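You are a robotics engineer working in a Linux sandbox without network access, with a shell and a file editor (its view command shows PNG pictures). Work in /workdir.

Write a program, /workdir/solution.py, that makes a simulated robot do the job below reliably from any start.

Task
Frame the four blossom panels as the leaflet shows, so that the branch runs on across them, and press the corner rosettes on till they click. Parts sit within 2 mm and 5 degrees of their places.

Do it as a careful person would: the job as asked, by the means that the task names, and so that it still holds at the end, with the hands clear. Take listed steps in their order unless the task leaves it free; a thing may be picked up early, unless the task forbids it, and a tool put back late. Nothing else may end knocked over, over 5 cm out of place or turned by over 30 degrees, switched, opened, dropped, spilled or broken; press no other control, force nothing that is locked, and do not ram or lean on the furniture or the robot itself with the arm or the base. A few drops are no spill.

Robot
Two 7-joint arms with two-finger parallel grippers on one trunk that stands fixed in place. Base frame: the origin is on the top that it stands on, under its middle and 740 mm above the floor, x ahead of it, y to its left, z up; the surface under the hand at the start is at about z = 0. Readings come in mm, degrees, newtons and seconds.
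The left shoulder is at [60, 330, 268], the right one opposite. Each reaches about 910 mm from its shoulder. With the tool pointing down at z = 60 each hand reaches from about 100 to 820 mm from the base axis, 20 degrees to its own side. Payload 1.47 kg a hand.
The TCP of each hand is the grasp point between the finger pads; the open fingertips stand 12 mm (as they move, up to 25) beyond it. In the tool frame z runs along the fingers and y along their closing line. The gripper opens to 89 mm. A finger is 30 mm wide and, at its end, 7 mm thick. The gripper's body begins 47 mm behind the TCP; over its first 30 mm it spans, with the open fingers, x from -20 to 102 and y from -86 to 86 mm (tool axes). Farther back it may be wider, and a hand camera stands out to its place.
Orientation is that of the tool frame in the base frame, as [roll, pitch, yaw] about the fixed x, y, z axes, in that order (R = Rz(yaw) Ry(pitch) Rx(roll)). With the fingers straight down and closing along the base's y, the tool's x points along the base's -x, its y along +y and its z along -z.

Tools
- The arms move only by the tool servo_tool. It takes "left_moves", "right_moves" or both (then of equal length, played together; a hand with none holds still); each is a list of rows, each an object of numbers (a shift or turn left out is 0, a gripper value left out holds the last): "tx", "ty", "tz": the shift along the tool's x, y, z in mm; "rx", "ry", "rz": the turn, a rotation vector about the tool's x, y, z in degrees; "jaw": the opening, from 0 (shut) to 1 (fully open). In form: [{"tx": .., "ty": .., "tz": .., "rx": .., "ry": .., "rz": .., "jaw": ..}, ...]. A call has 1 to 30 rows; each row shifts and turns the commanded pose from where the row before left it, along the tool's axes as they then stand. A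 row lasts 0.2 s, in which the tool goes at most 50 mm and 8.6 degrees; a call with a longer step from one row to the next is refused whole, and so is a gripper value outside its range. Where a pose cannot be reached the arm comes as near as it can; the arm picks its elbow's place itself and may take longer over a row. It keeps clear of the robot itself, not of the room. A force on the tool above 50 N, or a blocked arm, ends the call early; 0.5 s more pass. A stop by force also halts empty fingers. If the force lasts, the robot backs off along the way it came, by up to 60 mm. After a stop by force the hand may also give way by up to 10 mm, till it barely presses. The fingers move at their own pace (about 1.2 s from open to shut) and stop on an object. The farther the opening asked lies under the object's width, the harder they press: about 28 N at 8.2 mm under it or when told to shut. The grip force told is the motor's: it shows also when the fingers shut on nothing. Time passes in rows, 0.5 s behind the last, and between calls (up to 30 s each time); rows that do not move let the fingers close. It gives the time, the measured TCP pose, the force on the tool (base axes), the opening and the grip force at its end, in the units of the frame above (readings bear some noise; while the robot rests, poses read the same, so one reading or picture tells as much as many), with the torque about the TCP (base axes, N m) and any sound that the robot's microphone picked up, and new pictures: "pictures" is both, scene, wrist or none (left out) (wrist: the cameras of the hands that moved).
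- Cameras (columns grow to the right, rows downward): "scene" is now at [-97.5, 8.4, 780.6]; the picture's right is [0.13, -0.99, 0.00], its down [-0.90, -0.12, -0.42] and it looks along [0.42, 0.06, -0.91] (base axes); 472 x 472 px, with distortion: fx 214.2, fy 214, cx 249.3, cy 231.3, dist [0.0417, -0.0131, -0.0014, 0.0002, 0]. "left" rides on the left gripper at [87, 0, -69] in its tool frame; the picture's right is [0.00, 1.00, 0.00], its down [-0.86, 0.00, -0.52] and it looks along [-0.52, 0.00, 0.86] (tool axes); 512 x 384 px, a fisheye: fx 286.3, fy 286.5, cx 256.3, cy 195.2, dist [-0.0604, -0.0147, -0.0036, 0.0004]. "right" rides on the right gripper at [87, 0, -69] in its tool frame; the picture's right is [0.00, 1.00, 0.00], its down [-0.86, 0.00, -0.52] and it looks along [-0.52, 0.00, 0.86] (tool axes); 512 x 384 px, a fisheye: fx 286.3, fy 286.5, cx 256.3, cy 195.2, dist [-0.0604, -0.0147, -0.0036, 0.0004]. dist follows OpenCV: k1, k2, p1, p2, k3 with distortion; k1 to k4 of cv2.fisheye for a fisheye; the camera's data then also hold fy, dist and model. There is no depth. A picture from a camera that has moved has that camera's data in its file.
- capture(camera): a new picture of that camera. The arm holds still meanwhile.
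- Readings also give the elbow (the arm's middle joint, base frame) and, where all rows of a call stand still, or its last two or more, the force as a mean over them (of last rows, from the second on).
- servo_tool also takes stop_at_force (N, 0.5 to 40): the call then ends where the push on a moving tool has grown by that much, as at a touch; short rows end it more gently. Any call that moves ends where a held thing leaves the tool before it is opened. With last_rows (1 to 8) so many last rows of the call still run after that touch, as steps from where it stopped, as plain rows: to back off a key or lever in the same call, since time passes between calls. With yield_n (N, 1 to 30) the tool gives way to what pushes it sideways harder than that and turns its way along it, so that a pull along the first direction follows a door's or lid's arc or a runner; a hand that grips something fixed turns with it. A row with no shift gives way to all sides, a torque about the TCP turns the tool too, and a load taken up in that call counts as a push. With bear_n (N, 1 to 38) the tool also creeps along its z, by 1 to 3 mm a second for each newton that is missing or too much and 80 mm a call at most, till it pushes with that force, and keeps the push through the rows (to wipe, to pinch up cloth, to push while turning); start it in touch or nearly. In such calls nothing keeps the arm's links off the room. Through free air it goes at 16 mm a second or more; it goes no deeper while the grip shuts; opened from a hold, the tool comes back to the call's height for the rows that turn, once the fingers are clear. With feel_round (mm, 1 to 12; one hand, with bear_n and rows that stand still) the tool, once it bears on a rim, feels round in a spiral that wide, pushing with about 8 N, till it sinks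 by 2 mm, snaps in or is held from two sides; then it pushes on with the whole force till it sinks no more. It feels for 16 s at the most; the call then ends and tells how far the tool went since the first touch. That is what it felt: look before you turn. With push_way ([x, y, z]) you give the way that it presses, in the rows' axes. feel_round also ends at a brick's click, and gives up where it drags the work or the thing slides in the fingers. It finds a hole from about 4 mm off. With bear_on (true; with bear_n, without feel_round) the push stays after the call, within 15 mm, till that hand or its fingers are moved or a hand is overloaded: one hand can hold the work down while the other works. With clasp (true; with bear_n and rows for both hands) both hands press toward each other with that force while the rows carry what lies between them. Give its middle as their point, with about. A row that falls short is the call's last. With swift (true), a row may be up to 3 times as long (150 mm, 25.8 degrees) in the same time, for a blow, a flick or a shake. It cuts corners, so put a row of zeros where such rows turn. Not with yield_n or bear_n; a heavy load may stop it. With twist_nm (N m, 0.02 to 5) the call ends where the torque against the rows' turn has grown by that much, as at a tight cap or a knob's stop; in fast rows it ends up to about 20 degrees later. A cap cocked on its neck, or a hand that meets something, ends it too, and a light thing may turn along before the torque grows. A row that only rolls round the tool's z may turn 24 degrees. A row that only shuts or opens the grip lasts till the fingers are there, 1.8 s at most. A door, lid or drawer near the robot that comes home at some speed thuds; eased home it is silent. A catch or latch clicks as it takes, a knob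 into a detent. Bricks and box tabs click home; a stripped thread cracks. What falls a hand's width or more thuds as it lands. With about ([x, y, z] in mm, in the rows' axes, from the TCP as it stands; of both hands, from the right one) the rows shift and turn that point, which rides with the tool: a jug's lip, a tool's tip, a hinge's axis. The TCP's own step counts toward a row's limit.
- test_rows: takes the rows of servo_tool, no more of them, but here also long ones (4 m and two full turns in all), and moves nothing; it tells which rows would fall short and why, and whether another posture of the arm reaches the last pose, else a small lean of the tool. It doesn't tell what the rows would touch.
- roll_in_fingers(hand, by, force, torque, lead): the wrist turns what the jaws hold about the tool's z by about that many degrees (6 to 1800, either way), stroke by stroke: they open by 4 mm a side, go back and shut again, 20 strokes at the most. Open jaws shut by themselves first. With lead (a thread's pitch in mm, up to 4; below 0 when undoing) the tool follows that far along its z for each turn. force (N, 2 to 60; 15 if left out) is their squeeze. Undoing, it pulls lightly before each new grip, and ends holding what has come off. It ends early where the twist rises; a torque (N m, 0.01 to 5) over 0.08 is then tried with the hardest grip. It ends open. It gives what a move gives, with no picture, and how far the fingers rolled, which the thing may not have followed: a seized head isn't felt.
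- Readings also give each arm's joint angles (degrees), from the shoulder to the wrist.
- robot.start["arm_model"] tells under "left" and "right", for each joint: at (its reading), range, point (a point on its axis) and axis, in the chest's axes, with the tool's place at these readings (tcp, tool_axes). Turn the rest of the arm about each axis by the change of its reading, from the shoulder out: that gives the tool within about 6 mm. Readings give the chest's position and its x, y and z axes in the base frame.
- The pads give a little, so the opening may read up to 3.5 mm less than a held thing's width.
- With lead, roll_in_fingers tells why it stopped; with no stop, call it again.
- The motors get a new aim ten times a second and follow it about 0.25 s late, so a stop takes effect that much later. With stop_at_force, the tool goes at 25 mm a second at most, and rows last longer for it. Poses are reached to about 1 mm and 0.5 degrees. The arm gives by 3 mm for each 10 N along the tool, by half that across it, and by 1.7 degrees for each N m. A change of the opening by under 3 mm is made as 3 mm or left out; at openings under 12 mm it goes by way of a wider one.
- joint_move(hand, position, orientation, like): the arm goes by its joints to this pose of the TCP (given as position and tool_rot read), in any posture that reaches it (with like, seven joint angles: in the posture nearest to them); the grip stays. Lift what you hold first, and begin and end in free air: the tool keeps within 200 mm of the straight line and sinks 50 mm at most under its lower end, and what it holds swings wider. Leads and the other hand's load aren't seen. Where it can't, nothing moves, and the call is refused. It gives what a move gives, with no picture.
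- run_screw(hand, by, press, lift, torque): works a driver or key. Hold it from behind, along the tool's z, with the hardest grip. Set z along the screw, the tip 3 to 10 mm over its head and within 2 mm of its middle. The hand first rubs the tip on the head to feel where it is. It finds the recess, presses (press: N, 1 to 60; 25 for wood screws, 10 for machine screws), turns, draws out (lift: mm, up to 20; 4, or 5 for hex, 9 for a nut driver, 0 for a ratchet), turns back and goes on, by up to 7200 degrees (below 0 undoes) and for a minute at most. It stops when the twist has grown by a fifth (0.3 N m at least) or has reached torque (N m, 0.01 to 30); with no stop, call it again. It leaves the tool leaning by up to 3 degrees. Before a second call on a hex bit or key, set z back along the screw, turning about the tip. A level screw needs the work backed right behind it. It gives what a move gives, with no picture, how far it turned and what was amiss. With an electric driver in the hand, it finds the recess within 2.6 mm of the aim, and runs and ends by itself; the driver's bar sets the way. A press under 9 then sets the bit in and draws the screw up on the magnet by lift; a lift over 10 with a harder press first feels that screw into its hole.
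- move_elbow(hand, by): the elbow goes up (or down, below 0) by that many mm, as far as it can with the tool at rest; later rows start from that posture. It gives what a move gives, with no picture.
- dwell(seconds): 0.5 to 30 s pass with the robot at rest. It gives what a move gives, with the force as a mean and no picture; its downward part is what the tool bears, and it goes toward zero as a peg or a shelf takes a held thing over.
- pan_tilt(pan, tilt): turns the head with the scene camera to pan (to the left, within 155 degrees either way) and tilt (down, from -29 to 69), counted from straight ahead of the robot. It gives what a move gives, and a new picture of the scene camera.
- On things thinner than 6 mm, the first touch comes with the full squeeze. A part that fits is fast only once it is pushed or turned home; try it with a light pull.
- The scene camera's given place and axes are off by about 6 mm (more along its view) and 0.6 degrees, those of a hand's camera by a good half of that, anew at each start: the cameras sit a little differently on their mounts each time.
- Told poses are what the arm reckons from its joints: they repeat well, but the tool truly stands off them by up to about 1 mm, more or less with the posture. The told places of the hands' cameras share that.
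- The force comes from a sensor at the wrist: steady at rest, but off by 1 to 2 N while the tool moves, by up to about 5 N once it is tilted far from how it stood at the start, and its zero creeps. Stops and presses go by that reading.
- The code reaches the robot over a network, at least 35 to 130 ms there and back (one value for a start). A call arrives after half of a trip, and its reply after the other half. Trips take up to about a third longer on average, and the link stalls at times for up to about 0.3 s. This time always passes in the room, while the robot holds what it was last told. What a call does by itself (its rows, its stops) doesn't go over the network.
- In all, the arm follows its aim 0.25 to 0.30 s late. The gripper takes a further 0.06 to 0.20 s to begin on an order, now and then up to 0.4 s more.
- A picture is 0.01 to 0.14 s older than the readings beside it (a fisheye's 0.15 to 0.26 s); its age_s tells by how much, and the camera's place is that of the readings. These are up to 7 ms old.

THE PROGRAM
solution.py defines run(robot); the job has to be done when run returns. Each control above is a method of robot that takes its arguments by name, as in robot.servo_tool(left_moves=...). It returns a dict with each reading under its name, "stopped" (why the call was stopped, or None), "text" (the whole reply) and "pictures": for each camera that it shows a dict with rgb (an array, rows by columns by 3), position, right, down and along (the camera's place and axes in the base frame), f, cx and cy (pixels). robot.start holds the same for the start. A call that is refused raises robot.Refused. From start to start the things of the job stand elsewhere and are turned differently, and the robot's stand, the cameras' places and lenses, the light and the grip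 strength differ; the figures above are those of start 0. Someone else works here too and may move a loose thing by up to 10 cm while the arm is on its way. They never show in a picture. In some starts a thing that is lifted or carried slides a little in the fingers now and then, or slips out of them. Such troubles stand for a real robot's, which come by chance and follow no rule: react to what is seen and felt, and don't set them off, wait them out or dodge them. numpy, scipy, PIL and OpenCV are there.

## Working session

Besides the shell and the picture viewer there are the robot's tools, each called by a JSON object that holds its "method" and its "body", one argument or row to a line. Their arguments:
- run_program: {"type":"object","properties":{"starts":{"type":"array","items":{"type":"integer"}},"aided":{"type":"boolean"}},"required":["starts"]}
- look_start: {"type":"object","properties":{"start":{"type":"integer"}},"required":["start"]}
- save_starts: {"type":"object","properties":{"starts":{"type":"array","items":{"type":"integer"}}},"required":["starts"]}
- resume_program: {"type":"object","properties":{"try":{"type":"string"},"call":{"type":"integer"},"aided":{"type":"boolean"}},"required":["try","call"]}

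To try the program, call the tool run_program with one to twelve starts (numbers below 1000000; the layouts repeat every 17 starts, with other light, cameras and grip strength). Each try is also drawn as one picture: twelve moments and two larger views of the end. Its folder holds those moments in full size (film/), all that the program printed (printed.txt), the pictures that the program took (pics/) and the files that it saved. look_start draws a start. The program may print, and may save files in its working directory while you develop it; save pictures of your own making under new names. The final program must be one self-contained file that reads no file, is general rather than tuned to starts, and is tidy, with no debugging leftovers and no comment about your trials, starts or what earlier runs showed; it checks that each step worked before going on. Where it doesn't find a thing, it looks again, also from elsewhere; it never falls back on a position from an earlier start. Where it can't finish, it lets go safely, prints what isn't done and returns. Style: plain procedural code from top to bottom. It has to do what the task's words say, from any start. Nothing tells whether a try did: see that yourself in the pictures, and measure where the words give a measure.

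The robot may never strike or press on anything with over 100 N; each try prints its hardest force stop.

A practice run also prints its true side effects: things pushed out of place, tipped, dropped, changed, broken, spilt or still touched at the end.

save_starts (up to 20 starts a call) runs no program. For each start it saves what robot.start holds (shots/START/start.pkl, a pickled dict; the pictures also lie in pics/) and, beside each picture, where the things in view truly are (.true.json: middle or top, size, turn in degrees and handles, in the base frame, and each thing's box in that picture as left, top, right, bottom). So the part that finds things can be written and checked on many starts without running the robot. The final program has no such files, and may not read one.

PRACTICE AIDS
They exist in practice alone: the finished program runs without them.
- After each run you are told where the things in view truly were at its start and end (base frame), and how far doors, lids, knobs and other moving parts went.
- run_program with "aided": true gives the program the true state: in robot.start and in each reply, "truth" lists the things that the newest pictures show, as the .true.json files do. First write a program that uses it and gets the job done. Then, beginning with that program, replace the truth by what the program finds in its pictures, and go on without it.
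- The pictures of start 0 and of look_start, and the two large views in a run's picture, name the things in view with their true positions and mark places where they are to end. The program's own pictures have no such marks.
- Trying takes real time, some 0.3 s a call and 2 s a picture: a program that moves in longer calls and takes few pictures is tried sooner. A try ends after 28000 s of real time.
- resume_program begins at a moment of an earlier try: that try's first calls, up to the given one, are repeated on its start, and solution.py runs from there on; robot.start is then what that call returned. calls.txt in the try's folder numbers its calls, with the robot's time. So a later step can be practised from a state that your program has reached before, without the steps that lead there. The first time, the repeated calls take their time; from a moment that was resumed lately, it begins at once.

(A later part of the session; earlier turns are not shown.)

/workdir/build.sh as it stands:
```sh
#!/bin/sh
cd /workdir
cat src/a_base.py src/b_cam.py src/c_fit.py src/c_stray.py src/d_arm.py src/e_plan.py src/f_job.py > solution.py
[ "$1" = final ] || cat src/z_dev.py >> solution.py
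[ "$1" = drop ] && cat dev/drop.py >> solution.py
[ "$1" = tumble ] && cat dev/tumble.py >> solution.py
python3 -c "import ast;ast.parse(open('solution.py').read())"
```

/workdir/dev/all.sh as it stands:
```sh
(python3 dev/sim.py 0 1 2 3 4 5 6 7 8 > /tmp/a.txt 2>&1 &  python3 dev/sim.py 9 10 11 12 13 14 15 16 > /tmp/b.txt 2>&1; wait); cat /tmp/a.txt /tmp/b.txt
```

```bash
cd /workdir; cat src/d_arm.py; sed -n 1,200p src/c_fit.py; cat src/b_cam.py
```

```text
# ---------------------------------------------------------------- the arms and the room round them

FINGERS_DOWN = pose(roll=180)
SURVEY_HEIGHT = 330
POST = [(octagon(46), 0, 55), (oblong(-30, 70, -29, 29), 55, 108)]
# A load is filled out with balls of this radius, and catches on an arm's foot within this much of its axis.
LOAD_RADIUS, FOOT_RADIUS = 15, 72


def finger_length(gap):
    """How far the fingertips stand beyond the TCP at this opening."""
    return np.interp(gap, [0, 24, 36, 46.5, 67, 89], [24.4, 25.2, 24.6, 23.3, 19.5, 12.3])


def hand_balls(gap):
    """Balls (x, y, z, radius) in the tool frame that fill out the hand."""
    balls = [(0, 0, -132, 54), (0, 0, -180, 48), (0, 0, -235, 50), (90, 0, -72, 27), (58, 0, -98, 28)]
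    for side in (-1, 1):
        balls += [(x, side * (gap / 2 + 4), finger_length(gap) - 7, 7) for x in (-9, 9)]
        balls += [(0, side * (gap / 2 + 6), -15, 17), (0, side * (35 + 0.35 * gap), -60, 20), (0, side * 18, -64, 22)]
        balls += [(x, side * 26, -94, 26) for x in (-15, 15)]
    return np.array(balls, float)


def load_balls(kind, grip):
    """Balls in the tool frame that fill out a part held with this grip."""
    length, width = SIZE[kind]
    along = np.linspace(10 - length / 2, length / 2 - 10, length // 20 + 1)
    centres = carried(grip, [(x, y, 10) for x in along for y in {12 - width / 2, width / 2 - 12}])
    return np.c_[centres, np.full(len(centres), LOAD_RADIUS)]


def set_up_arm(hand):
    model = now.robot.start["arm_model"][hand]
    chest = np.array(now.read["chest position"], float)
    points, axes = np.array(model["point"]) + chest, unit(np.array(model["axis"], float))
    twists = np.zeros((7, 4, 4))
    twists[:, :3, :3] = np.cross(np.eye(3), axes[:, None])
    twists[:, :3, 3] = np.cross(points, axes)
    home = np.eye(4)
    home[:3, :3] = Rotation.from_matrix(np.array(model["tool_axes"]).T).as_matrix()
    home[:3, 3] = model["tcp"] + chest
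    return SimpleNamespace(
        points=points, axes=axes, twists=twists, home=home, zero=np.array(model["at"]),
        limits=np.array(model["range"]), foot=points[0, :2], aim=tool_pose(hand),
        mount=CAMERA_MOUNT, table_tint=table_tint(now.robot.start["pictures"][hand]),
        parked=False, load=None, grip=None, tried=[], way_back=[])


def arm_at(hand, joints):
    """The tool's pose and the joints' points and axes at these joint angles."""
    arm = now.arms[hand]
    turn = np.radians(joints - arm.zero)[:, None, None]
    frames = np.eye(4) + np.sin(turn) * arm.twists + (1 - np.cos(turn)) * (arm.twists @ arm.twists)
    for i in range(1, 7):
        frames[i] = frames[i - 1] @ frames[i]
    points = np.einsum("nij,nj->ni", frames[:, :3, :3], arm.points) + frames[:, :3, 3]
    return frames[6] @ arm.home, points, np.einsum("nij,nj->ni", frames[:, :3, :3], arm.axes)


def joints_along(hand, joints, path, spare=0, free=np.ones(7)):
    """The angles with which the free joints would follow a path, or None where they could not."""
    limits, track = now.arms[hand].limits, []
    for goal in path:
        for _ in range(8):
            tool, points, axes = arm_at(hand, joints)
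            turn = cv2.Rodrigues(goal[:3, :3] @ tool[:3, :3].T)[0].ravel()
            error = np.r_[(goal[:3, 3] - tool[:3, 3]) / 300, turn]
            if norm(error) < 0.004:
                break
            rates = np.c_[np.cross(axes, tool[:3, 3] - points) / 300, axes] * free[:, None]
            joints = joints + np.degrees(rates @ np.linalg.solve(rates.T @ rates + 1e-3 * np.eye(6), error))
        else:
            return None
        stretched = joints[3] < 25 + spare or abs(joints[5]) < 12 + spare
        if stretched or min((joints - limits[:, 0]).min(), (limits[:, 1] - joints).min()) < 3 + spare:
            return None
        track.append(joints)
    return track


def link_balls(hand, joints):
    """Balls in the base frame that fill out the arm from above the shoulder to the wrist."""
    shoulder, elbow, wrist, flange = arm_at(hand, joints)[1][[1, 3, 5, 6]]
    centres = [shoulder + (elbow - shoulder) * s for s in (0.7, 1)]
    centres += [elbow + (wrist - elbow) * s for s in (0.2, 0.4, 0.6, 0.8, 1)] + [flange]
    return np.c_[centres, [60, 80, 80, 70, 60, 60, 60, 50]]


def balls_at(frame, balls):
    return np.c_[carried(frame, balls[:, :3]), balls[:, 3]]


def room_solids():
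    """The walls round the table, taken a little nearer than they seem, and the robot's own stand."""
    x, y = np.array(now.table_size) / 2
    walls = [oblong(-3000, 3000, y - 12, 3000)] + [oblong(s * (x + 250), s * 3000, -3000, 3000) for s in (-1, 1)]
    solids = [solids_at(now.table, [(wall, -1000, 2000) for wall in walls]), solids_at(np.eye(4), POST),
              solids_at(pose(4, pitch=-7.5), [(octagon(28), 100, 900)])]
    solids += [solids_at(pose(*arm.foot), [(octagon(68), 0, 13), (octagon(51), 0, 320)]) for arm in now.arms.values()]
    return np.vstack(solids)


def leaflet_solid(frame):
    length, depth = SIZE["leaflet"]
    gable = [(-depth / 2, 0), (depth / 2, 0), (4, LEAFLET_HEIGHT), (-4, LEAFLET_HEIGHT)]
    return solids_at(frame @ pose(yaw=90, roll=90), [(gable, -length / 2, length / 2)])


def clearance(hand, path, balls, track=None, other_arm=True):
    """The least gap on a path to what stands fixed; given the joints' track, also that of the arm's links."""
    links = np.reshape([link_balls(hand, joints) for joints in track or []], (-1, 4))
    own = np.vstack([balls_at(tool, balls) for tool in path] + [links])
    load, other = own[own[:, 3] == LOAD_RADIUS], OTHER[hand]
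    theirs = np.array([[*now.arms[other].foot, 268, 128]])
    if track and other_arm:
        theirs = np.vstack([theirs, link_balls(other, joint_angles(other)), balls_at(tool_pose(other), hand_balls(89))])
    gaps = [(norm(own[:, None, :3] - theirs[:, :3], axis=2) - theirs[:, 3]).min(1) - own[:, 3],
            distance_to(now.tall, own[:, :3]) - own[:, 3], links[:, 2] - links[:, 3] - FRAME_TOP]
    gaps += [norm(load[:, :2] - arm.foot, axis=1) - FOOT_RADIUS - LOAD_RADIUS for arm in now.arms.values()]
    return np.concatenate(gaps).min() + now.daring


def to_polar(hand, tool):
    """A tool pose as seen from the arm's foot: radius, bearing, height, wrist turn, pitch, roll."""
    x, y = tool[:2, 3] - now.arms[hand].foot
    bearing = np.degrees(np.arctan2(y, x))
    roll, pitch, yaw = Rotation.from_matrix((tool @ FINGERS_DOWN)[:3, :3]).as_euler("xyz", degrees=True)
    return np.array([np.hypot(x, y), bearing, tool[2, 3], wrapped(yaw - bearing), pitch, roll])


def from_polar(hand, polar):
    radius, bearing, height, turn, pitch, roll = polar
    x, y = now.arms[hand].foot + radius * np.array([np.cos(np.radians(bearing)), np.sin(np.radians(bearing))])
    return pose(x, y, height, bearing + turn, pitch, roll) @ FINGERS_DOWN


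def line(start, end, stride=35):
    """The poses on the straight way to `end`, one for each row."""
    step = step_between(start, end)
    count = int(max(norm(step[:3]) / stride, norm(step[3:]) / 7)) + 1
    return [start @ from_step(step * i / count) for i in range(1, count + 1)]


def arc(hand, start, end):
    """The poses on the way round the arm's foot between two polar poses, one for each row."""
    radius, bearing, height, turn, pitch, roll = end - start
    length = norm([radius, np.radians(bearing) * max(start[0], end[0]), height])
    count = int(max(length / 40, (np.hypot(bearing + turn, pitch) + abs(roll)) / 8)) + 1
    return [from_polar(hand, start + (end - start) * i / count) for i in range(1, count + 1)]


def upright(hand, tool):
    """The joint angles for a tool pose with the elbow straight up; None where there are none."""
    _, bearing, _, turn, _, _ = to_polar(hand, tool)
    joints = np.array([-OUTWARD[hand] * bearing, 0, 0, 130, 0, 50, OUTWARD[hand] * np.clip(turn, -160, 160)])
    track = joints_along(hand, joints, line(arm_at(hand, joints)[0], tool, 60), free=np.arange(7) != 2)
    return track and track[-1]


def lifted(polar, height):
    """A polar pose raised toward this height, as far as the arm's length allows."""
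    ceiling = np.sqrt(max(675 ** 2 - polar[0] ** 2, 0))
    return np.r_[polar[:2], max(polar[2], min(height, ceiling)), polar[3:]]


def ways(hand, joints, start, end, loaded):
    """Ways from one pose to another, each a list of legs: up, across, down.

    The plainest come first, but a load is rather carried round a thing than over it."""
    first, last = to_polar(hand, start), to_polar(hand, end)
    wrist = OUTWARD[hand] * joints[6]
    first[3] = wrist + wrapped(first[3] - wrist)
    middle = (first[1] + last[1]) / 2
    turning_places = [None] + [(radius, bearing) for radius in (420, 320, 510, 245)
                               for bearing in (middle, first[1], last[1])]
    top = max(first[2], last[2])
    choices = product(turning_places, dict.fromkeys((top, 0, max(top, 200), max(top, 380))))
    for place, height in sorted(choices, key=lambda choice: loaded * max(choice[1], top)):
        up, down = lifted(first, height), lifted(last, height)
        stops = [up, down]
        if place is not None:
            stops[1:1] = [np.r_[place, max(height, stop[2]), stop[3:]] for stop in (up, down)]
        across = [tool for a, b in zip(stops, stops[1:]) for tool in arc(hand, a, b)]
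        rise = [arc(hand, first, up)] if up[2] > first[2] + 1 else []
        fall = [arc(hand, down, last)] if down[2] > last[2] + 1 else []
        yield rise + [across] + fall


def free_ways(hand, joints, start, end, balls, spare=0):
    """The ways that are free and in reach by the model, each with the joint angles at its end.

    With `spare`, they keep that many more mm from obstacles and degrees from the joints' limits."""
    if clearance(hand, [end], balls) < 1 + spare:
        return
    margin = min(16, clearance(hand, [start, end], balls) - 6) + spare
    link_margin = min(margin, min(2, clearance(hand, [start], balls, [joints]) - 6) + spare)
    tries = 0
    for legs in ways(hand, joints, start, end, LOAD_RADIUS in balls[:, 3]):
        path = sum(legs, [])
        if clearance(hand, path, balls) < margin:
            continue
        track = joints_along(hand, joints, path, spare)
        if track is not None and clearance(hand, path, balls, track) >= link_margin:
            yield legs, track[-1]
        tries += 1
        if tries == (10 if spare else 30):
            return


# ---------------------------------------------------------------- moving

def tool_pose(hand):
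    roll, pitch, yaw = now.read[hand + "_tool_rot"]
    return pose(*now.read[hand + "_position"], yaw, pitch, roll)


def joint_angles(hand):
    return np.array(now.read[hand + "_joint angles"], float)


def finger_gap(hand):
    return now.read[hand + "_finger_gap"]


def rows_for(start, path):
    names = ("tx", "ty", "tz", "rx", "ry", "rz")
    return [dict(zip(names, step_between(a, b).tolist())) for a, b in zip([start] + path, path)]


def servo(hand, rows, **options):
    now.read = now.robot.servo_tool(**{hand + "_moves": rows}, **options)


def in_reach(hand, legs):
    """Asks the robot whether it could follow these legs."""
    stride = -(-sum(map(len, legs)) // (30 - len(legs)))
    path = [tool for leg in legs for tool in leg[::-stride][::-1]]
    rows = rows_for(now.arms[hand].aim, path)
    return "fall short" not in now.robot.test_rows(**{hand + "_moves": rows})["text"]


def follow(hand, path):
    """Moves the tool through free air along these poses. Where it falls short, its aim is what it reached."""
    arm = now.arms[hand]
    arm.parked = False
    for i in range(0, len(path), 30):
        piece = path[i:i + 30]
        servo(hand, rows_for(arm.aim, piece))
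        miss = step_between(piece[-1], tool_pose(hand))
        short = norm(miss[:3]) > 5 or norm(miss[3:]) > 2
        arm.aim = tool_pose(hand) if short or now.read["stopped"] else piece[-1]
        if now.read["stopped"]:
            raise Trouble(now.read["stopped"])


def move(hand, goal, stride=35):
    follow(hand, line(now.arms[hand].aim, goal, stride))


def feel(hand, path, force):
    """Moves the tool gently along these poses till it meets this force. Tells whether it did."""
    arm = now.arms[hand]
    servo(hand, rows_for(arm.aim, path), stop_at_force=force)
    stopped = now.read["stopped"]
    arm.aim = tool_pose(hand) if stopped else path[-1]
    if stopped and "as was asked" not in stopped:
        raise Trouble(stopped)
    return bool(stopped)


def lower(hand, by, force):
    """Lowers the tool till it has gone this far or meets this force. Tells whether it met it."""
    arm = now.arms[hand]
    start = arm.aim
    met = feel(hand, line(start, raised(start, -by), max(1.5, by / 29)), force)
    arm.aim = raised(start, arm.aim[2, 3] - start[2, 3])
    return met


def rise_to(hand, height):
    arm = now.arms[hand]
    if height > arm.aim[2, 3]:
        move(hand, raised(arm.aim, height - arm.aim[2, 3]), 15 if arm.load else 35)


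def own_balls(hand):
    arm = now.arms[hand]
    balls = hand_balls(finger_gap(hand))
    return balls if arm.load is None else np.vstack([balls, load_balls(arm.load.kind, arm.grip)])


def travel(hand, goal):
    """Takes the tool to a pose round whatever is in the way. Tells whether it got there."""
    arm = now.arms[hand]
    for legs, _ in islice(free_ways(hand, joint_angles(hand), arm.aim, goal, own_balls(hand)), 8):
        if in_reach(hand, legs):
            arm.way_back = sum(legs, [arm.aim])[::-1]
            for leg in legs:
                follow(hand, leg)
            arm.aim = arm.aim @ from_step(0.3 * step_between(arm.aim, tool_pose(hand)))
            return norm(step_between(goal, arm.aim)[:3]) < 10
    return False


def set_gap(hand, gap):
    servo(hand, [{"jaw": float(np.clip(gap / 89, 0, 1))}])


def straighten(hand):
    """Undoes the twist that builds up in the arm, so that the elbow is up and no joint runs out."""
    joints = joint_angles(hand)
    flipped = abs(joints[4]) > 100
    if abs(joints[2]) < 20 and not flipped:
        return
    for lift in (0, 40, 90, 160):
        aim = raised(now.arms[hand].aim, lift)
        rise = joints_along(hand, joints, line(now.arms[hand].aim, aim)) if lift else [joints]
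        goal = upright(hand, aim)
        if rise is None or goal is None or max(goal[3], abs(goal[6])) > 162:
            return
        if not flipped and (abs(goal[6] - rise[-1][6]) > 120 or lift > 90):
            return
        track = list(np.linspace(rise[-1], goal, 12))
        path = [arm_at(hand, between)[0] for between in track]
        if clearance(hand, path, own_balls(hand), track) > 8 and min(tool[2, 3] for tool in path) > 95:
            rise_to(hand, aim[2, 3])
            turn = Rotation.from_matrix(aim[:3, :3]).as_euler("xyz", degrees=True)
            with suppress(now.robot.Refused):
                now.read = now.robot.joint_move(
                    hand=hand, position=aim[:3, 3].tolist(), orientation=turn.tolist(), like=goal.tolist())
< truncated lines 334-350 >
...t_gap(hand, 0)
        follow(hand, line(arm.aim, way[0]) + way[1:])


def park(hand):
    """Folds an arm up on its own side, out of the other's way."""
    if now.arms[hand].parked:
        return
    daring, now.daring = now.daring, 0
    places = [from_polar(hand, [radius, OUTWARD[hand] * bearing, SURVEY_HEIGHT, 0, 0, 0])
              for bearing, radius in ((70, 270), (40, 260), (15, 260), (0, 260), (-20, 260))]
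    for _ in range(2):
        if any(roam(hand, place) for place in places):
            break
        back_out(hand)
    now.arms[hand].parked, now.daring = True, daring


# ---------------------------------------------------------------- fitting outlines to pictures

# How far a pose may be from the guess: along x, y, z (mm) and about them (degrees).
ON_TABLE = np.array([10, 10, 0.7, 0.3, 0.2, 5])
GROUND = [(oblong(-3000, 3000, -3000, 3000), -100, -8)]
BOARD_NEARBY = np.array([4, 4, 0.3, 0.1, 0.1, 1.5])
# The tint of the board's dark grey against that of the table's green.
BOARD_TINT = (0.29, 0.16)


def edges_of(outline, low, high, upright=True):
    """Points on a prism's edges, each with the edge's direction and the normals of its two faces."""
    corners = np.c_[outline, np.zeros(len(outline))]
    sides = np.roll(corners, -1, 0) - corners
    up = np.array([0, 0, 1.0])
    normals = unit(np.cross(sides, up))
    edges = []
    for corner, side, normal, before in zip(corners, sides, normals, np.roll(normals, 1, 0)):
        count = int(np.clip(np.sqrt(norm(side)) * 2, 3, 28))
        for share in np.linspace(0, 1, count + 2)[1:-1]:
            edges += [(corner + share * side + z * up, unit(side), normal, face)
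                      for z, face in ((low, -up), (high, up))]
        if upright:
            edges += [(corner + z * up, up, normal, before) for z in np.linspace(low, high, 5)[1:-1]]
    return edges


EDGES = {kind: np.array([edge for shape in shapes for edge in edges_of(*shape)])
         for kind, shapes in PRISMS.items()}
EDGES["board"] = np.array(edges_of(oblong(-146, 146, -100, 100), 0, BOARD_TOP) + [
    edge for x in POCKET_X for edge in edges_of(
        oblong(x - POCKET[0] / 2, x + POCKET[0] / 2, -POCKET[1] / 2, POCKET[1] / 2)[::-1],
        POCKET_FLOOR, BOARD_TOP, upright=False)])


def thing(kind, frame, name=None):
    return SimpleNamespace(kind=kind, name=name or kind, pose=frame, seat=None,
                           astray=False, fallen=False, rest=(0, 0), misses=0)


def put_board(frame):
    """Notes where the board is, and with it what is seated on it."""
    now.board.pose = frame
    for part in now.parts:
        if part.seat is not None:
            part.pose = frame @ part.seat


def finger_solids(view):
    """The fingers and their linkage, as they stand in a picture."""
    inner, shapes = view.gap / 2 - 0.5, []
    for side in (-1, 1):
        shapes += [(oblong(-16, 16, side * inner, side * (inner + 9.5)), 0, finger_length(view.gap) + 1),
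                   (oblong(-17, 17, side * inner, side * (inner + 18)), -38, 8),
                   (oblong(-24, 24, side * inner, side * 95), -90, -22)]
    return solids_at(view.tool, shapes + [(oblong(-60, 38, -55, 55), -130, -48)])


def is_sunk(item):
    """A panel in its pocket shows by its bright top face alone; all else by its colour's outline."""
    return item.kind == "panel" and item.seat is not None


def visible_edges(view, item):
    """Which edge points of a thing lie on its outline in this view, with the table or board behind.

    Also gives these points, the edge's direction, the way outward and whether the table is behind."""
    eye = camera_of(view)[:3, 3]
    points = carried(item.pose, EDGES[item.kind][:, 0])
    along, one_face, other_face = np.moveaxis(EDGES[item.kind][:, 1:] @ item.pose[:3, :3].T, 1, 0)
    rays = points - eye
    chosen = other_face[:, 2] > 0.9 if is_sunk(item) else (rays * one_face).sum(1) * (rays * other_face).sum(1) < 0
    chosen &= project(view.lens, camera_of(view), points)[1]
    outward = unit(np.cross(along, rays))
    outward *= np.sign((outward * (one_face + other_face * (not is_sunk(item)))).sum(1))[:, None]
    groups = [solids_at(item.pose, PRISMS[item.kind]), solids_at(np.eye(4), GROUND),
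              solids_at(now.board.pose, PRISMS["board"]), solids_at(now.board.pose, PEGS),
              finger_solids(view), now.tall]
    groups += [solids_at(part.pose, PRISMS[part.kind]) for part in now.parts if part is not item]
    groups += [solids_at(part.pose, TRIM.get(part.name, [])) for part in now.parts]
    owner = np.repeat(np.arange(len(groups)), [len(group) for group in groups])
    probes = [unit(rays[chosen]) + aside * outward[chosen] for aside in (-0.008, 0.002, 0.012)]
    inside, *outside = (owner[ray_lengths(np.vstack(groups), eye, probe).argmin(1)] for probe in probes)
    backdrop = (0, 1) if item.kind == "board" else (0, 2) if is_sunk(item) else (1, 2)
    clear = (inside == 0) & np.isin(outside, backdrop).all(0)
    chosen[chosen] = clear
    return chosen, points[chosen], along[chosen], outward[chosen], outside[1][clear] == 1


def edge_marks(view, item, reach):
    """Looks across a thing's outline, `reach` pixels either way, for where its colour ends."""
    chosen, points, along, outward, on_green = visible_edges(view, item)
    pixels, ahead, beside = (project(view.lens, camera_of(view), points + d)[0] for d in (0, along, outward))
    tangent = unit(ahead - pixels)
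    normal = tangent[:, ::-1] * [1, -1]
    normal *= np.sign((normal * (beside - pixels)).sum(1))[:, None]
    steps = np.arange(-reach - 3.5, reach + 3.6, 0.25)
    at = pixels[:, None] + steps[:, None] * normal[:, None]
    profile = np.mean([sample(view.lens["rgb"], at + aside * tangent[:, None]) for aside in (-2, -1, 0, 1, 2)], axis=0)
    backdrop = now.arms[view.hand].table_tint + np.outer(~on_green, BOARD_TINT)
    shade = np.tanh(norm(tint_of(profile) - backdrop[:, None], axis=2) / 0.35)
    if is_sunk(item):
        shade = np.sqrt(profile) @ (0.1, 0.1, 0)
    elif item.kind in ("panel", "board"):
        shade[~on_green] = np.log(profile[~on_green] + 12) @ ((1, 0, -1) if item.kind == "panel" else (0, -1, 0))
    fall = -4 * gaussian_filter1d(shade, 3, axis=1, order=1, mode="nearest")
    peak = (fall * (1 - 0.4 * (steps / steps[-1]) ** 2))[:, 12:-12].argmax(1) + 12
    rows = np.arange(len(peak))
    found, middle = fall[rows, peak] > 0.05, peak

    # The edge lies where the colour is half way from that inside to that outside.
    for _ in range(2):
        centre = np.clip(np.round(middle).astype(int), 12, len(steps) - 13)
        window = profile[rows[:, None], centre[:, None] + np.arange(-12, 13)]
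        window -= window[:, -4:].mean(1, keepdims=True)
        contrast = window[:, :4].mean(1, keepdims=True)
        inside = np.clip((window * contrast).sum(2) / ((contrast ** 2).sum(2) + 1e-6), 0, 1)
        middle = np.clip(centre + 17 * (inside[:, 4:-4].mean(1) - 0.5), peak - 7, peak + 7)
    shift = steps[0] + middle / 4
    return SimpleNamespace(
        view=view, points=points, pixels=pixels + shift[:, None] * normal, normal=normal, shift=shift,
        found=found & (abs(shift) < reach), lengthwise=abs(EDGES[item.kind][chosen, 1, 0]) > 0.7)


def misfit(marks, camera, motion):
    """How many pixels the outline, moved by `motion`, is off the marks."""
    pixels = project(marks.view.lens, camera, carried(motion, marks.points))[0]
    return ((pixels - marks.pixels) * marks.normal).sum(1)[marks.found]


def best_step(residuals, guess, spread, scale):
    """The step with the least residuals, outliers aside, that stays near the guess."""
    step = np.zeros(len(spread))
    errors = residuals(step)
    slopes = np.transpose([(residuals(d) - errors) / 0.01 for d in 0.01 * np.eye(len(spread))])
    for factor in (4, 3, 2, 1.5, 1, 1, 1):
        weights = 1 / (1 + ((errors + slopes @ step) / (factor * scale)) ** 2)
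        normal = slopes.T * weights @ slopes + np.diag(spread ** -2.0)
        step = np.linalg.solve(normal, guess * spread ** -2.0 - slopes.T * weights @ errors)
    return step


def fit(item, views, spread, reach=8, axes=None):
    """Moves a thing, and what is seated on it, till its outline lies on the pictures' edges.

    The spread holds in the thing's own frame, or in `axes` if that is given. Returns the share of
    the outline that then lies on an edge, along the thing or across it, whichever is less."""
    if not views:
        return 0
    members = [item] + [part for part in now.parts if item is now.board and part.seat is not None]
    guess = item.pose if axes is None else axes
    pivot = inv(item.pose) @ guess
    for search in [reach] * 2 + [r for r in (8, 4) if r < reach] + [3, 2]:
        marks = [edge_marks(view, member, search) for view in views for member in members]
        frame = item.pose @ pivot

        def residuals(step):
            motion = frame @ from_step(step) @ inv(frame)
            return np.concatenate([misfit(m, camera_of(m.view), motion) for m in marks])

        step = best_step(residuals, step_between(frame, guess), spread, 0.2 + search / 8)
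        item.pose = frame @ from_step(step) @ inv(pivot)
        if item is now.board:
            put_board(item.pose)
    marks = [edge_marks(view, member, 3) for view in views for member in members]
    good = np.concatenate([m.found & (abs(m.shift) < 2) for m in marks])
    lengthwise = np.concatenate([m.lengthwise for m in marks])
    groups = [] if item.kind in ("rosette", "board") else [good[lengthwise], good[~lengthwise]]
    return min([good.sum() / max(len(good), 8)] + [group.mean() for group in groups if len(group) > 3])


def calibrate(views):
    """Finds how the cameras truly sit on the hands, from views of the board as it lies still."""
    spread = np.r_[ON_TABLE * [1, 1, 0.3, 0.1, 0.1, 1], np.tile([1.5, 1.5, 1.5, 0.3, 0.3, 0.3], 2)]
    level = pose(*now.board.pose[:2, 3], yaw=yaw_of(now.board.pose))
    for search in (8, 8, 4, 2, 2):
        marks = [edge_marks(view, now.board, search) for view in views]
        frames = [now.board.pose] + [now.arms[hand].mount for hand in HANDS]

        def stepped(step):
            return [frame @ from_step(part) for frame, part in zip(frames, step.reshape(3, 6))]

        def residuals(step):
            board, *mounts = stepped(step)
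            return np.concatenate([misfit(m, m.view.tool @ mounts[HANDS.index(m.view.hand)], board @ inv(frames[0]))
                                   for m in marks])

        guess = np.concatenate([step_between(*pair) for pair in zip(frames, (level, CAMERA_MOUNT, CAMERA_MOUNT))])
        now.board.pose, now.arms["left"].mount, now.arms["right"].mount = stepped(
            best_step(residuals, guess, spread, 0.4 + search / 8))


# ---------------------------------------------------------------- finding things on the table

CELL = 2.5


def table_maps(views):


# ---------------------------------------------------------------- cameras

CAMERA_MOUNT = pose(87, 0, -69, yaw=90, roll=-31.17)
# From this much green on, a pixel is too bright to show its colour.
GLARE = 240


def project(lens, camera, points):
    """The pixels at which a camera sees these points, and whether they are well inside its picture."""
    local = (points - camera[:3, 3]) @ camera[:3, :3]
    sideways = norm(local[..., :2], axis=-1) + 1e-9
    angle = np.arctan2(sideways, local[..., 2])
    if lens["model"] == "fisheye":
        radius = angle * np.polyval([*lens["dist"][3::-1], 1], angle ** 2)
    else:
        slope = np.tan(np.minimum(angle, 1.0))
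        radius = slope * np.polyval([lens["dist"][4], lens["dist"][1], lens["dist"][0], 1], slope ** 2)
    pixels = local[..., :2] * (radius / sideways)[..., None] * [lens["f"], lens["fy"]] + [lens["cx"], lens["cy"]]
    size = np.array(lens["rgb"].shape[1::-1])
    return pixels, (angle < 0.98) & (pixels > 4).all(-1) & (pixels < size - 5).all(-1)


def sample(image, pixels):
    """An image's channels at these pixels."""
    at = [pixels[..., 1], pixels[..., 0]]
    channels = np.moveaxis(image, 2, 0)
    return np.stack([map_coordinates(channel, at, float, order=1, mode="nearest") for channel in channels], -1)


def tint_of(rgb):
    """Red and blue against green, as logarithms: a shadow leaves them much as they are."""
    logs = np.log(rgb + 6)
    return logs[..., [0, 2]] - logs[..., [1]]


def smoothed(lens):
    return cv2.GaussianBlur(lens["rgb"].astype(np.float32), (0, 0), 0.7)


def told_pose(lens):
    """A camera's pose as it comes with the picture."""
    camera = np.eye(4)
    camera[:3] = np.transpose([lens[key] for key in ("right", "down", "along", "position")])
    return camera


def table_tint(lens):
    """The table's tint in this camera: whatever the colour cast, it is the least red large thing before the robot."""
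    x, y = np.meshgrid(np.arange(0, 600, 4.0), np.arange(-330, 330, 4.0))
    pixels, seen = project(lens, told_pose(lens), np.dstack([x, y, 0 * x]))
    rgb = sample(smoothed(lens), pixels[seen])
    tints = tint_of(rgb[rgb[:, 1] > np.median(rgb[:, 1]) / 3])
    tint = np.median(tints[tints[:, 0] <= np.quantile(tints[:, 0], 0.2)], axis=0)
    for _ in range(3):
        misses = abs(tints - tint).max(1)
        tint = np.median(tints[misses < misses.min() + 0.14], axis=0)
    return tint


def colours(tint, table):
    """Which pixels are gold and which are the table's green."""
    red, blue = np.moveaxis(tint - table, -1, 0)
    return (red > 0.2) & (blue < -0.22), (abs(red) < 0.14) & (abs(blue) < 0.2)


def look(hand):
    """A picture from a hand's camera, taken at rest, with the pose of the tool."""
    servo(hand, [{}], pictures="wrist")
    lens = now.read["pictures"][hand]
    tint = tint_of(smoothed(lens))
    return SimpleNamespace(hand=hand, lens=lens, tool=tool_pose(hand), gap=finger_gap(hand), tint=tint)


def camera_of(view):
    return view.tool @ now.arms[view.hand].mount


def find_table(lens):
    """The table's top in a picture of the scene camera: its pose (y toward the wall) and size."""
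    x, y = np.meshgrid(np.arange(-700, 1300, 5.0), np.arange(-1300, 1300, 5.0))
    pixels, seen = project(lens, told_pose(lens), np.dstack([x, y, 0 * x]))
    green = colours(tint_of(smoothed(lens)), table_tint(lens))[1]
    top = cv2.remap(green.astype(np.uint8), pixels.astype(np.float32), None, cv2.INTER_NEAREST) & seen
    count, labels, stats, _ = cv2.connectedComponentsWithStats(cv2.morphologyEx(top, cv2.MORPH_OPEN, np.ones((5, 5))))
    top = np.isin(labels, [i for i in range(1, count) if stats[i, cv2.CC_STAT_AREA] > 400])
    centre, size, yaw = cv2.minAreaRect(np.c_[x[top], y[top]].astype(np.float32))
    yaw = (yaw + 90 * (size[0] < size[1])) % 180 - 180
    return pose(*centre, yaw=yaw), (max(size), min(size))


def inside_edge(points):
    """How far points are inside the table's edge."""
    return (np.array(now.table_size) / 2 - abs(carried(inv(now.table), points)[..., :2])).min(-1)
```

```bash
cd /workdir; export PYTHONPATH=dev:$PYTHONPATH OMP_NUM_THREADS=1; ./build.sh; (timeout 560 sh dev/all.sh | grep -E "cpu|Error|REDO|Trouble|Not done")
```

```text
0 (10, 6) cpu 5 sim 450 bad 0 top 58 high rows 0 
1 (10, 6) cpu 3 sim 442 bad 0 top 58 high rows 0 
2 (10, 6) cpu 10 sim 450 bad 0 top 58 high rows 0 
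3 (10, 6) cpu 3 sim 450 bad 0 top 58 high rows 0 
4 (10, 6) cpu 9 sim 484 bad 0 top 58 high rows 0 
5 (10, 6) cpu 10 sim 477 bad 0 top 58 high rows 0 
6 (10, 6) cpu 4 sim 459 bad 0 top 58 high rows 0 
7 (10, 6) cpu 5 sim 469 bad 0 top 58 high rows 0 
8 (10, 6) cpu 4 sim 492 bad 0 top 58 high rows 0 
9 (9, 6) cpu 4 sim 459 bad 0 top 164 high rows 51 
10 (7, 6) cpu 8 sim 425 bad 0 top 58 high rows 0 
11 (10, 6) cpu 7 sim 496 bad 0 top 58 high rows 0 
12 (10, 6) cpu 4 sim 429 bad 0 top 58 high rows 0 
13 (10, 6) cpu 4 sim 439 bad 0 top 58 high rows 0 
14 (7, 6) cpu 6 sim 440 bad 0 top 58 high rows 0 
15 (10, 6) cpu 3 sim 426 bad 0 top 58 high rows 0 
16 (10, 6) cpu 8 sim 529 bad 0 top 58 high rows 0 
     red [ 616. -153.] left 61 [684. -44.  34.  33. -30.] [601. -50.  34. -40. -30.] relay REDO [ 47.  37.  -2.  96. -38.  26.  66.]
```

```bash
cd /workdir; export PYTHONPATH=dev:$PYTHONPATH OMP_NUM_THREADS=1; cat dev/loc.py | head -60; timeout 560 python3 dev/loc.py long short rosette panel 2>&1 | tail -50
```

```text
# usage: loc.py GLOB : re-runs locate on saved cases and compares with the truth
from off import *
def case(f):
    D=pickle.load(open(f,'rb')); set_up(SimpleNamespace(start=D['start'])); find_room()
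    views=[mkview(v) for v in D['views']]; restore(views[-1]); p=strays()[0]
    fit(now.board,views,BOARD_NEARBY,12); known=[q for q in now.parts if q is not p]
    T={tuple(t['centre']):t for v in views for t in v.read.get('truth',[]) if short(t['name'])==p.name}
    T=[t for t in T.values() if all(norm(np.array(t['centre'][:2])-q.pose[:2,3])>7 or q.name!=p.name for q in known)]
    return p,views,min(T,key=lambda t:norm(np.array(t['centre'][:2])-p.pose[:2,3])) if T else None
if __name__=='__main__':
  for f in sorted(f for g in sys.argv[1:] for f in glob.glob('dev/cases/%s*'%g)):
    p,views,t=case(f); p.rest=(0,0); t0=time.time(); ok=locate(p,p.pose,views,55,0.015); P=p.pose@pose(z=THICKNESS[p.kind]/2)@pose(0,0,0,0,*p.rest); c=carried(P,[0,0,{'rosette':2,'panel':1.4}.get(p.kind,0)])
    tilt=np.degrees(np.arccos(P[2,2]))
    s='%s %s %s %.0fs'%(f[10:-4],'ok' if ok else 'NO',round(ok,2),time.time()-t0)
    s+=' %s %s'%(p.rest,np.r_[c,yaw_of(p.pose)].round())
    if t: s+=' err %s tilt %.0f true %s z0 %.0f %s'%((c-t['centre']).round(),tilt,t['tilt'],t['foot_top_z'][0],'<<<' if abs(tilt-t['tilt'])>45 else '')
    print(s,getattr(now,'dbg2',''),flush=True)
long_019_117_056 ok 1.18 26s (0, 0) [ 400.  272.   11. -179.] err [-0. -1.  1.] tilt 1 true 0 z0 0  
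long_020_120_102 ok 0.81 24s (0, 0) [455. 154.  20. 109.] err [-1.  0.  0.] tilt 4 true 99 z0 -1 <<< 
long_020_120_108 ok 0.87 24s (0, 90) [457. 155.  19. 110.] err [-2.  0. -1.] tilt 94 true 98 z0 -1  
long_020_120_114 ok 0.84 26s (0, 90) [457. 159.  19. 110.] err [-0.  0. -1.] tilt 92 true 98 z0 -1  
long_020_120_120 ok 0.86 26s (0, 90) [454. 164.  20. 110.] err [-1.  1. -0.] tilt 92 true 99 z0 -1  
long_020_120_126 ok 1.12 25s (0, 0) [441. 158.  22. -74.] err [ 0.  0. -2.] tilt 6 true 33 z0 0  
long_020_120_141 ok 1.07 24s (0, 0) [ 435.  105.   28. -112.] err [1. 4. 2.] tilt 7 true 14 z0 0  
long_020_122_080 ok 0.85 26s (0, 0) [352.  58.  39. 167.] err [ 3.  0. -3.] tilt 4 true 37 z0 24  
long_020_122_086 ok 0.51 24s (0, 90) [352.  49.  39. -10.] err [ 4. -0. -1.] tilt 89 true 90 z0 28  
long_020_122_092 ok 0.59 26s (0, 90) [351.  53.  38. -16.] err [-0.  2. -2.] tilt 88 true 89 z0 24  
long_020_122_098 ok 1.18 24s (0, 0) [354.  90.  23. 173.] err [-1. -1.  2.] tilt 1 true 7 z0 7  
long_020_122_105 ok 1.16 24s (0, 0) [269. 180.  11. 178.] err [ 0. -1.  1.] tilt 0 true 0 z0 0  
long_020_122_129 ok 1.19 23s (0, 0) [376. 121.  11. 164.] err [ 2. -0.  1.] tilt 0 true 0 z0 0  
long_020_127_143 ok 0.48 24s (0, 90) [ 304. -126.   39.  -90.] err [ 1.  3. -1.] tilt 90 true 90 z0 28  
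long_020_127_149 ok 0.65 24s (0, 0) [ 328. -134.   39.   97.] err [-0. -1.  1.] tilt 2 true 0 z0 28  
long_020_127_164 ok 0.96 24s (0, 90) [472. -21.  24. -60.] err [-4.  7. -1.] tilt 62 true 66 z0 0  
long_020_127_170 ok 0.86 22s (0, 180) [469. -29.  22. 119.] err [-0.  1. -1.] tilt 174 true 170 z0 -2  
long_020_127_205 ok 0.87 25s (0, 180) [426. -41.  24. -88.] err [1. 0. 2.] tilt 180 true 180 z0 12  
long_028_139_045 ok 0.74 22s (0, 90) [ 478. -420.   11. -151.] err [-0. -0. -1.] tilt 88 true 90 z0 0  
long_028_139_051 ok 0.77 23s (0, 0) [ 447. -472.   11.  179.] err [1. 0. 1.] tilt 0 true 0 z0 0  
```

```bash
cd /workdir; ./build.sh final; awk 'length>120' solution.py | wc -l; wc -l solution.py; python3 -m pyflakes solution.py 2>&1 | head; grep -n -i -E "print|open\(|pickle|trial|debug|start [0-9]" solution.py; python3 - <<'E'
import ast,re
src=open('/workdir/solution.py').read(); t=ast.parse(src)
names=[n.name for n in t.body if isinstance(n,(ast.FunctionDef,ast.ClassDef))]
for n in t.body:
    if isinstance(n,ast.Assign):
        for tg in n.targets:
            for x in ast.walk(tg):
                if isinstance(x,ast.Name): names.append(x.id)
print([n for n in names if len(re.findall(r'\b'+n+r'\b',src))<2])
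E
cp solution.py /tmp/final_a.py
```

```text
0
1904 solution.py
python3.13: No module named pyflakes
1404:def ways_into_the_open(part):
1426:    for (cost, shift), hand, lean, yaw in product(ways_into_the_open(part), HANDS, leans, range(0, 360, 30)):
1883:        print("Not done: the table is not to be seen, so nothing was touched.")
1897:            print("Trouble:", trouble)
1904:        print(f"Not done: {COUNT[kind] - len(seated(kind))} of {COUNT[kind]} {kind} parts are not in place.")
['run']
```

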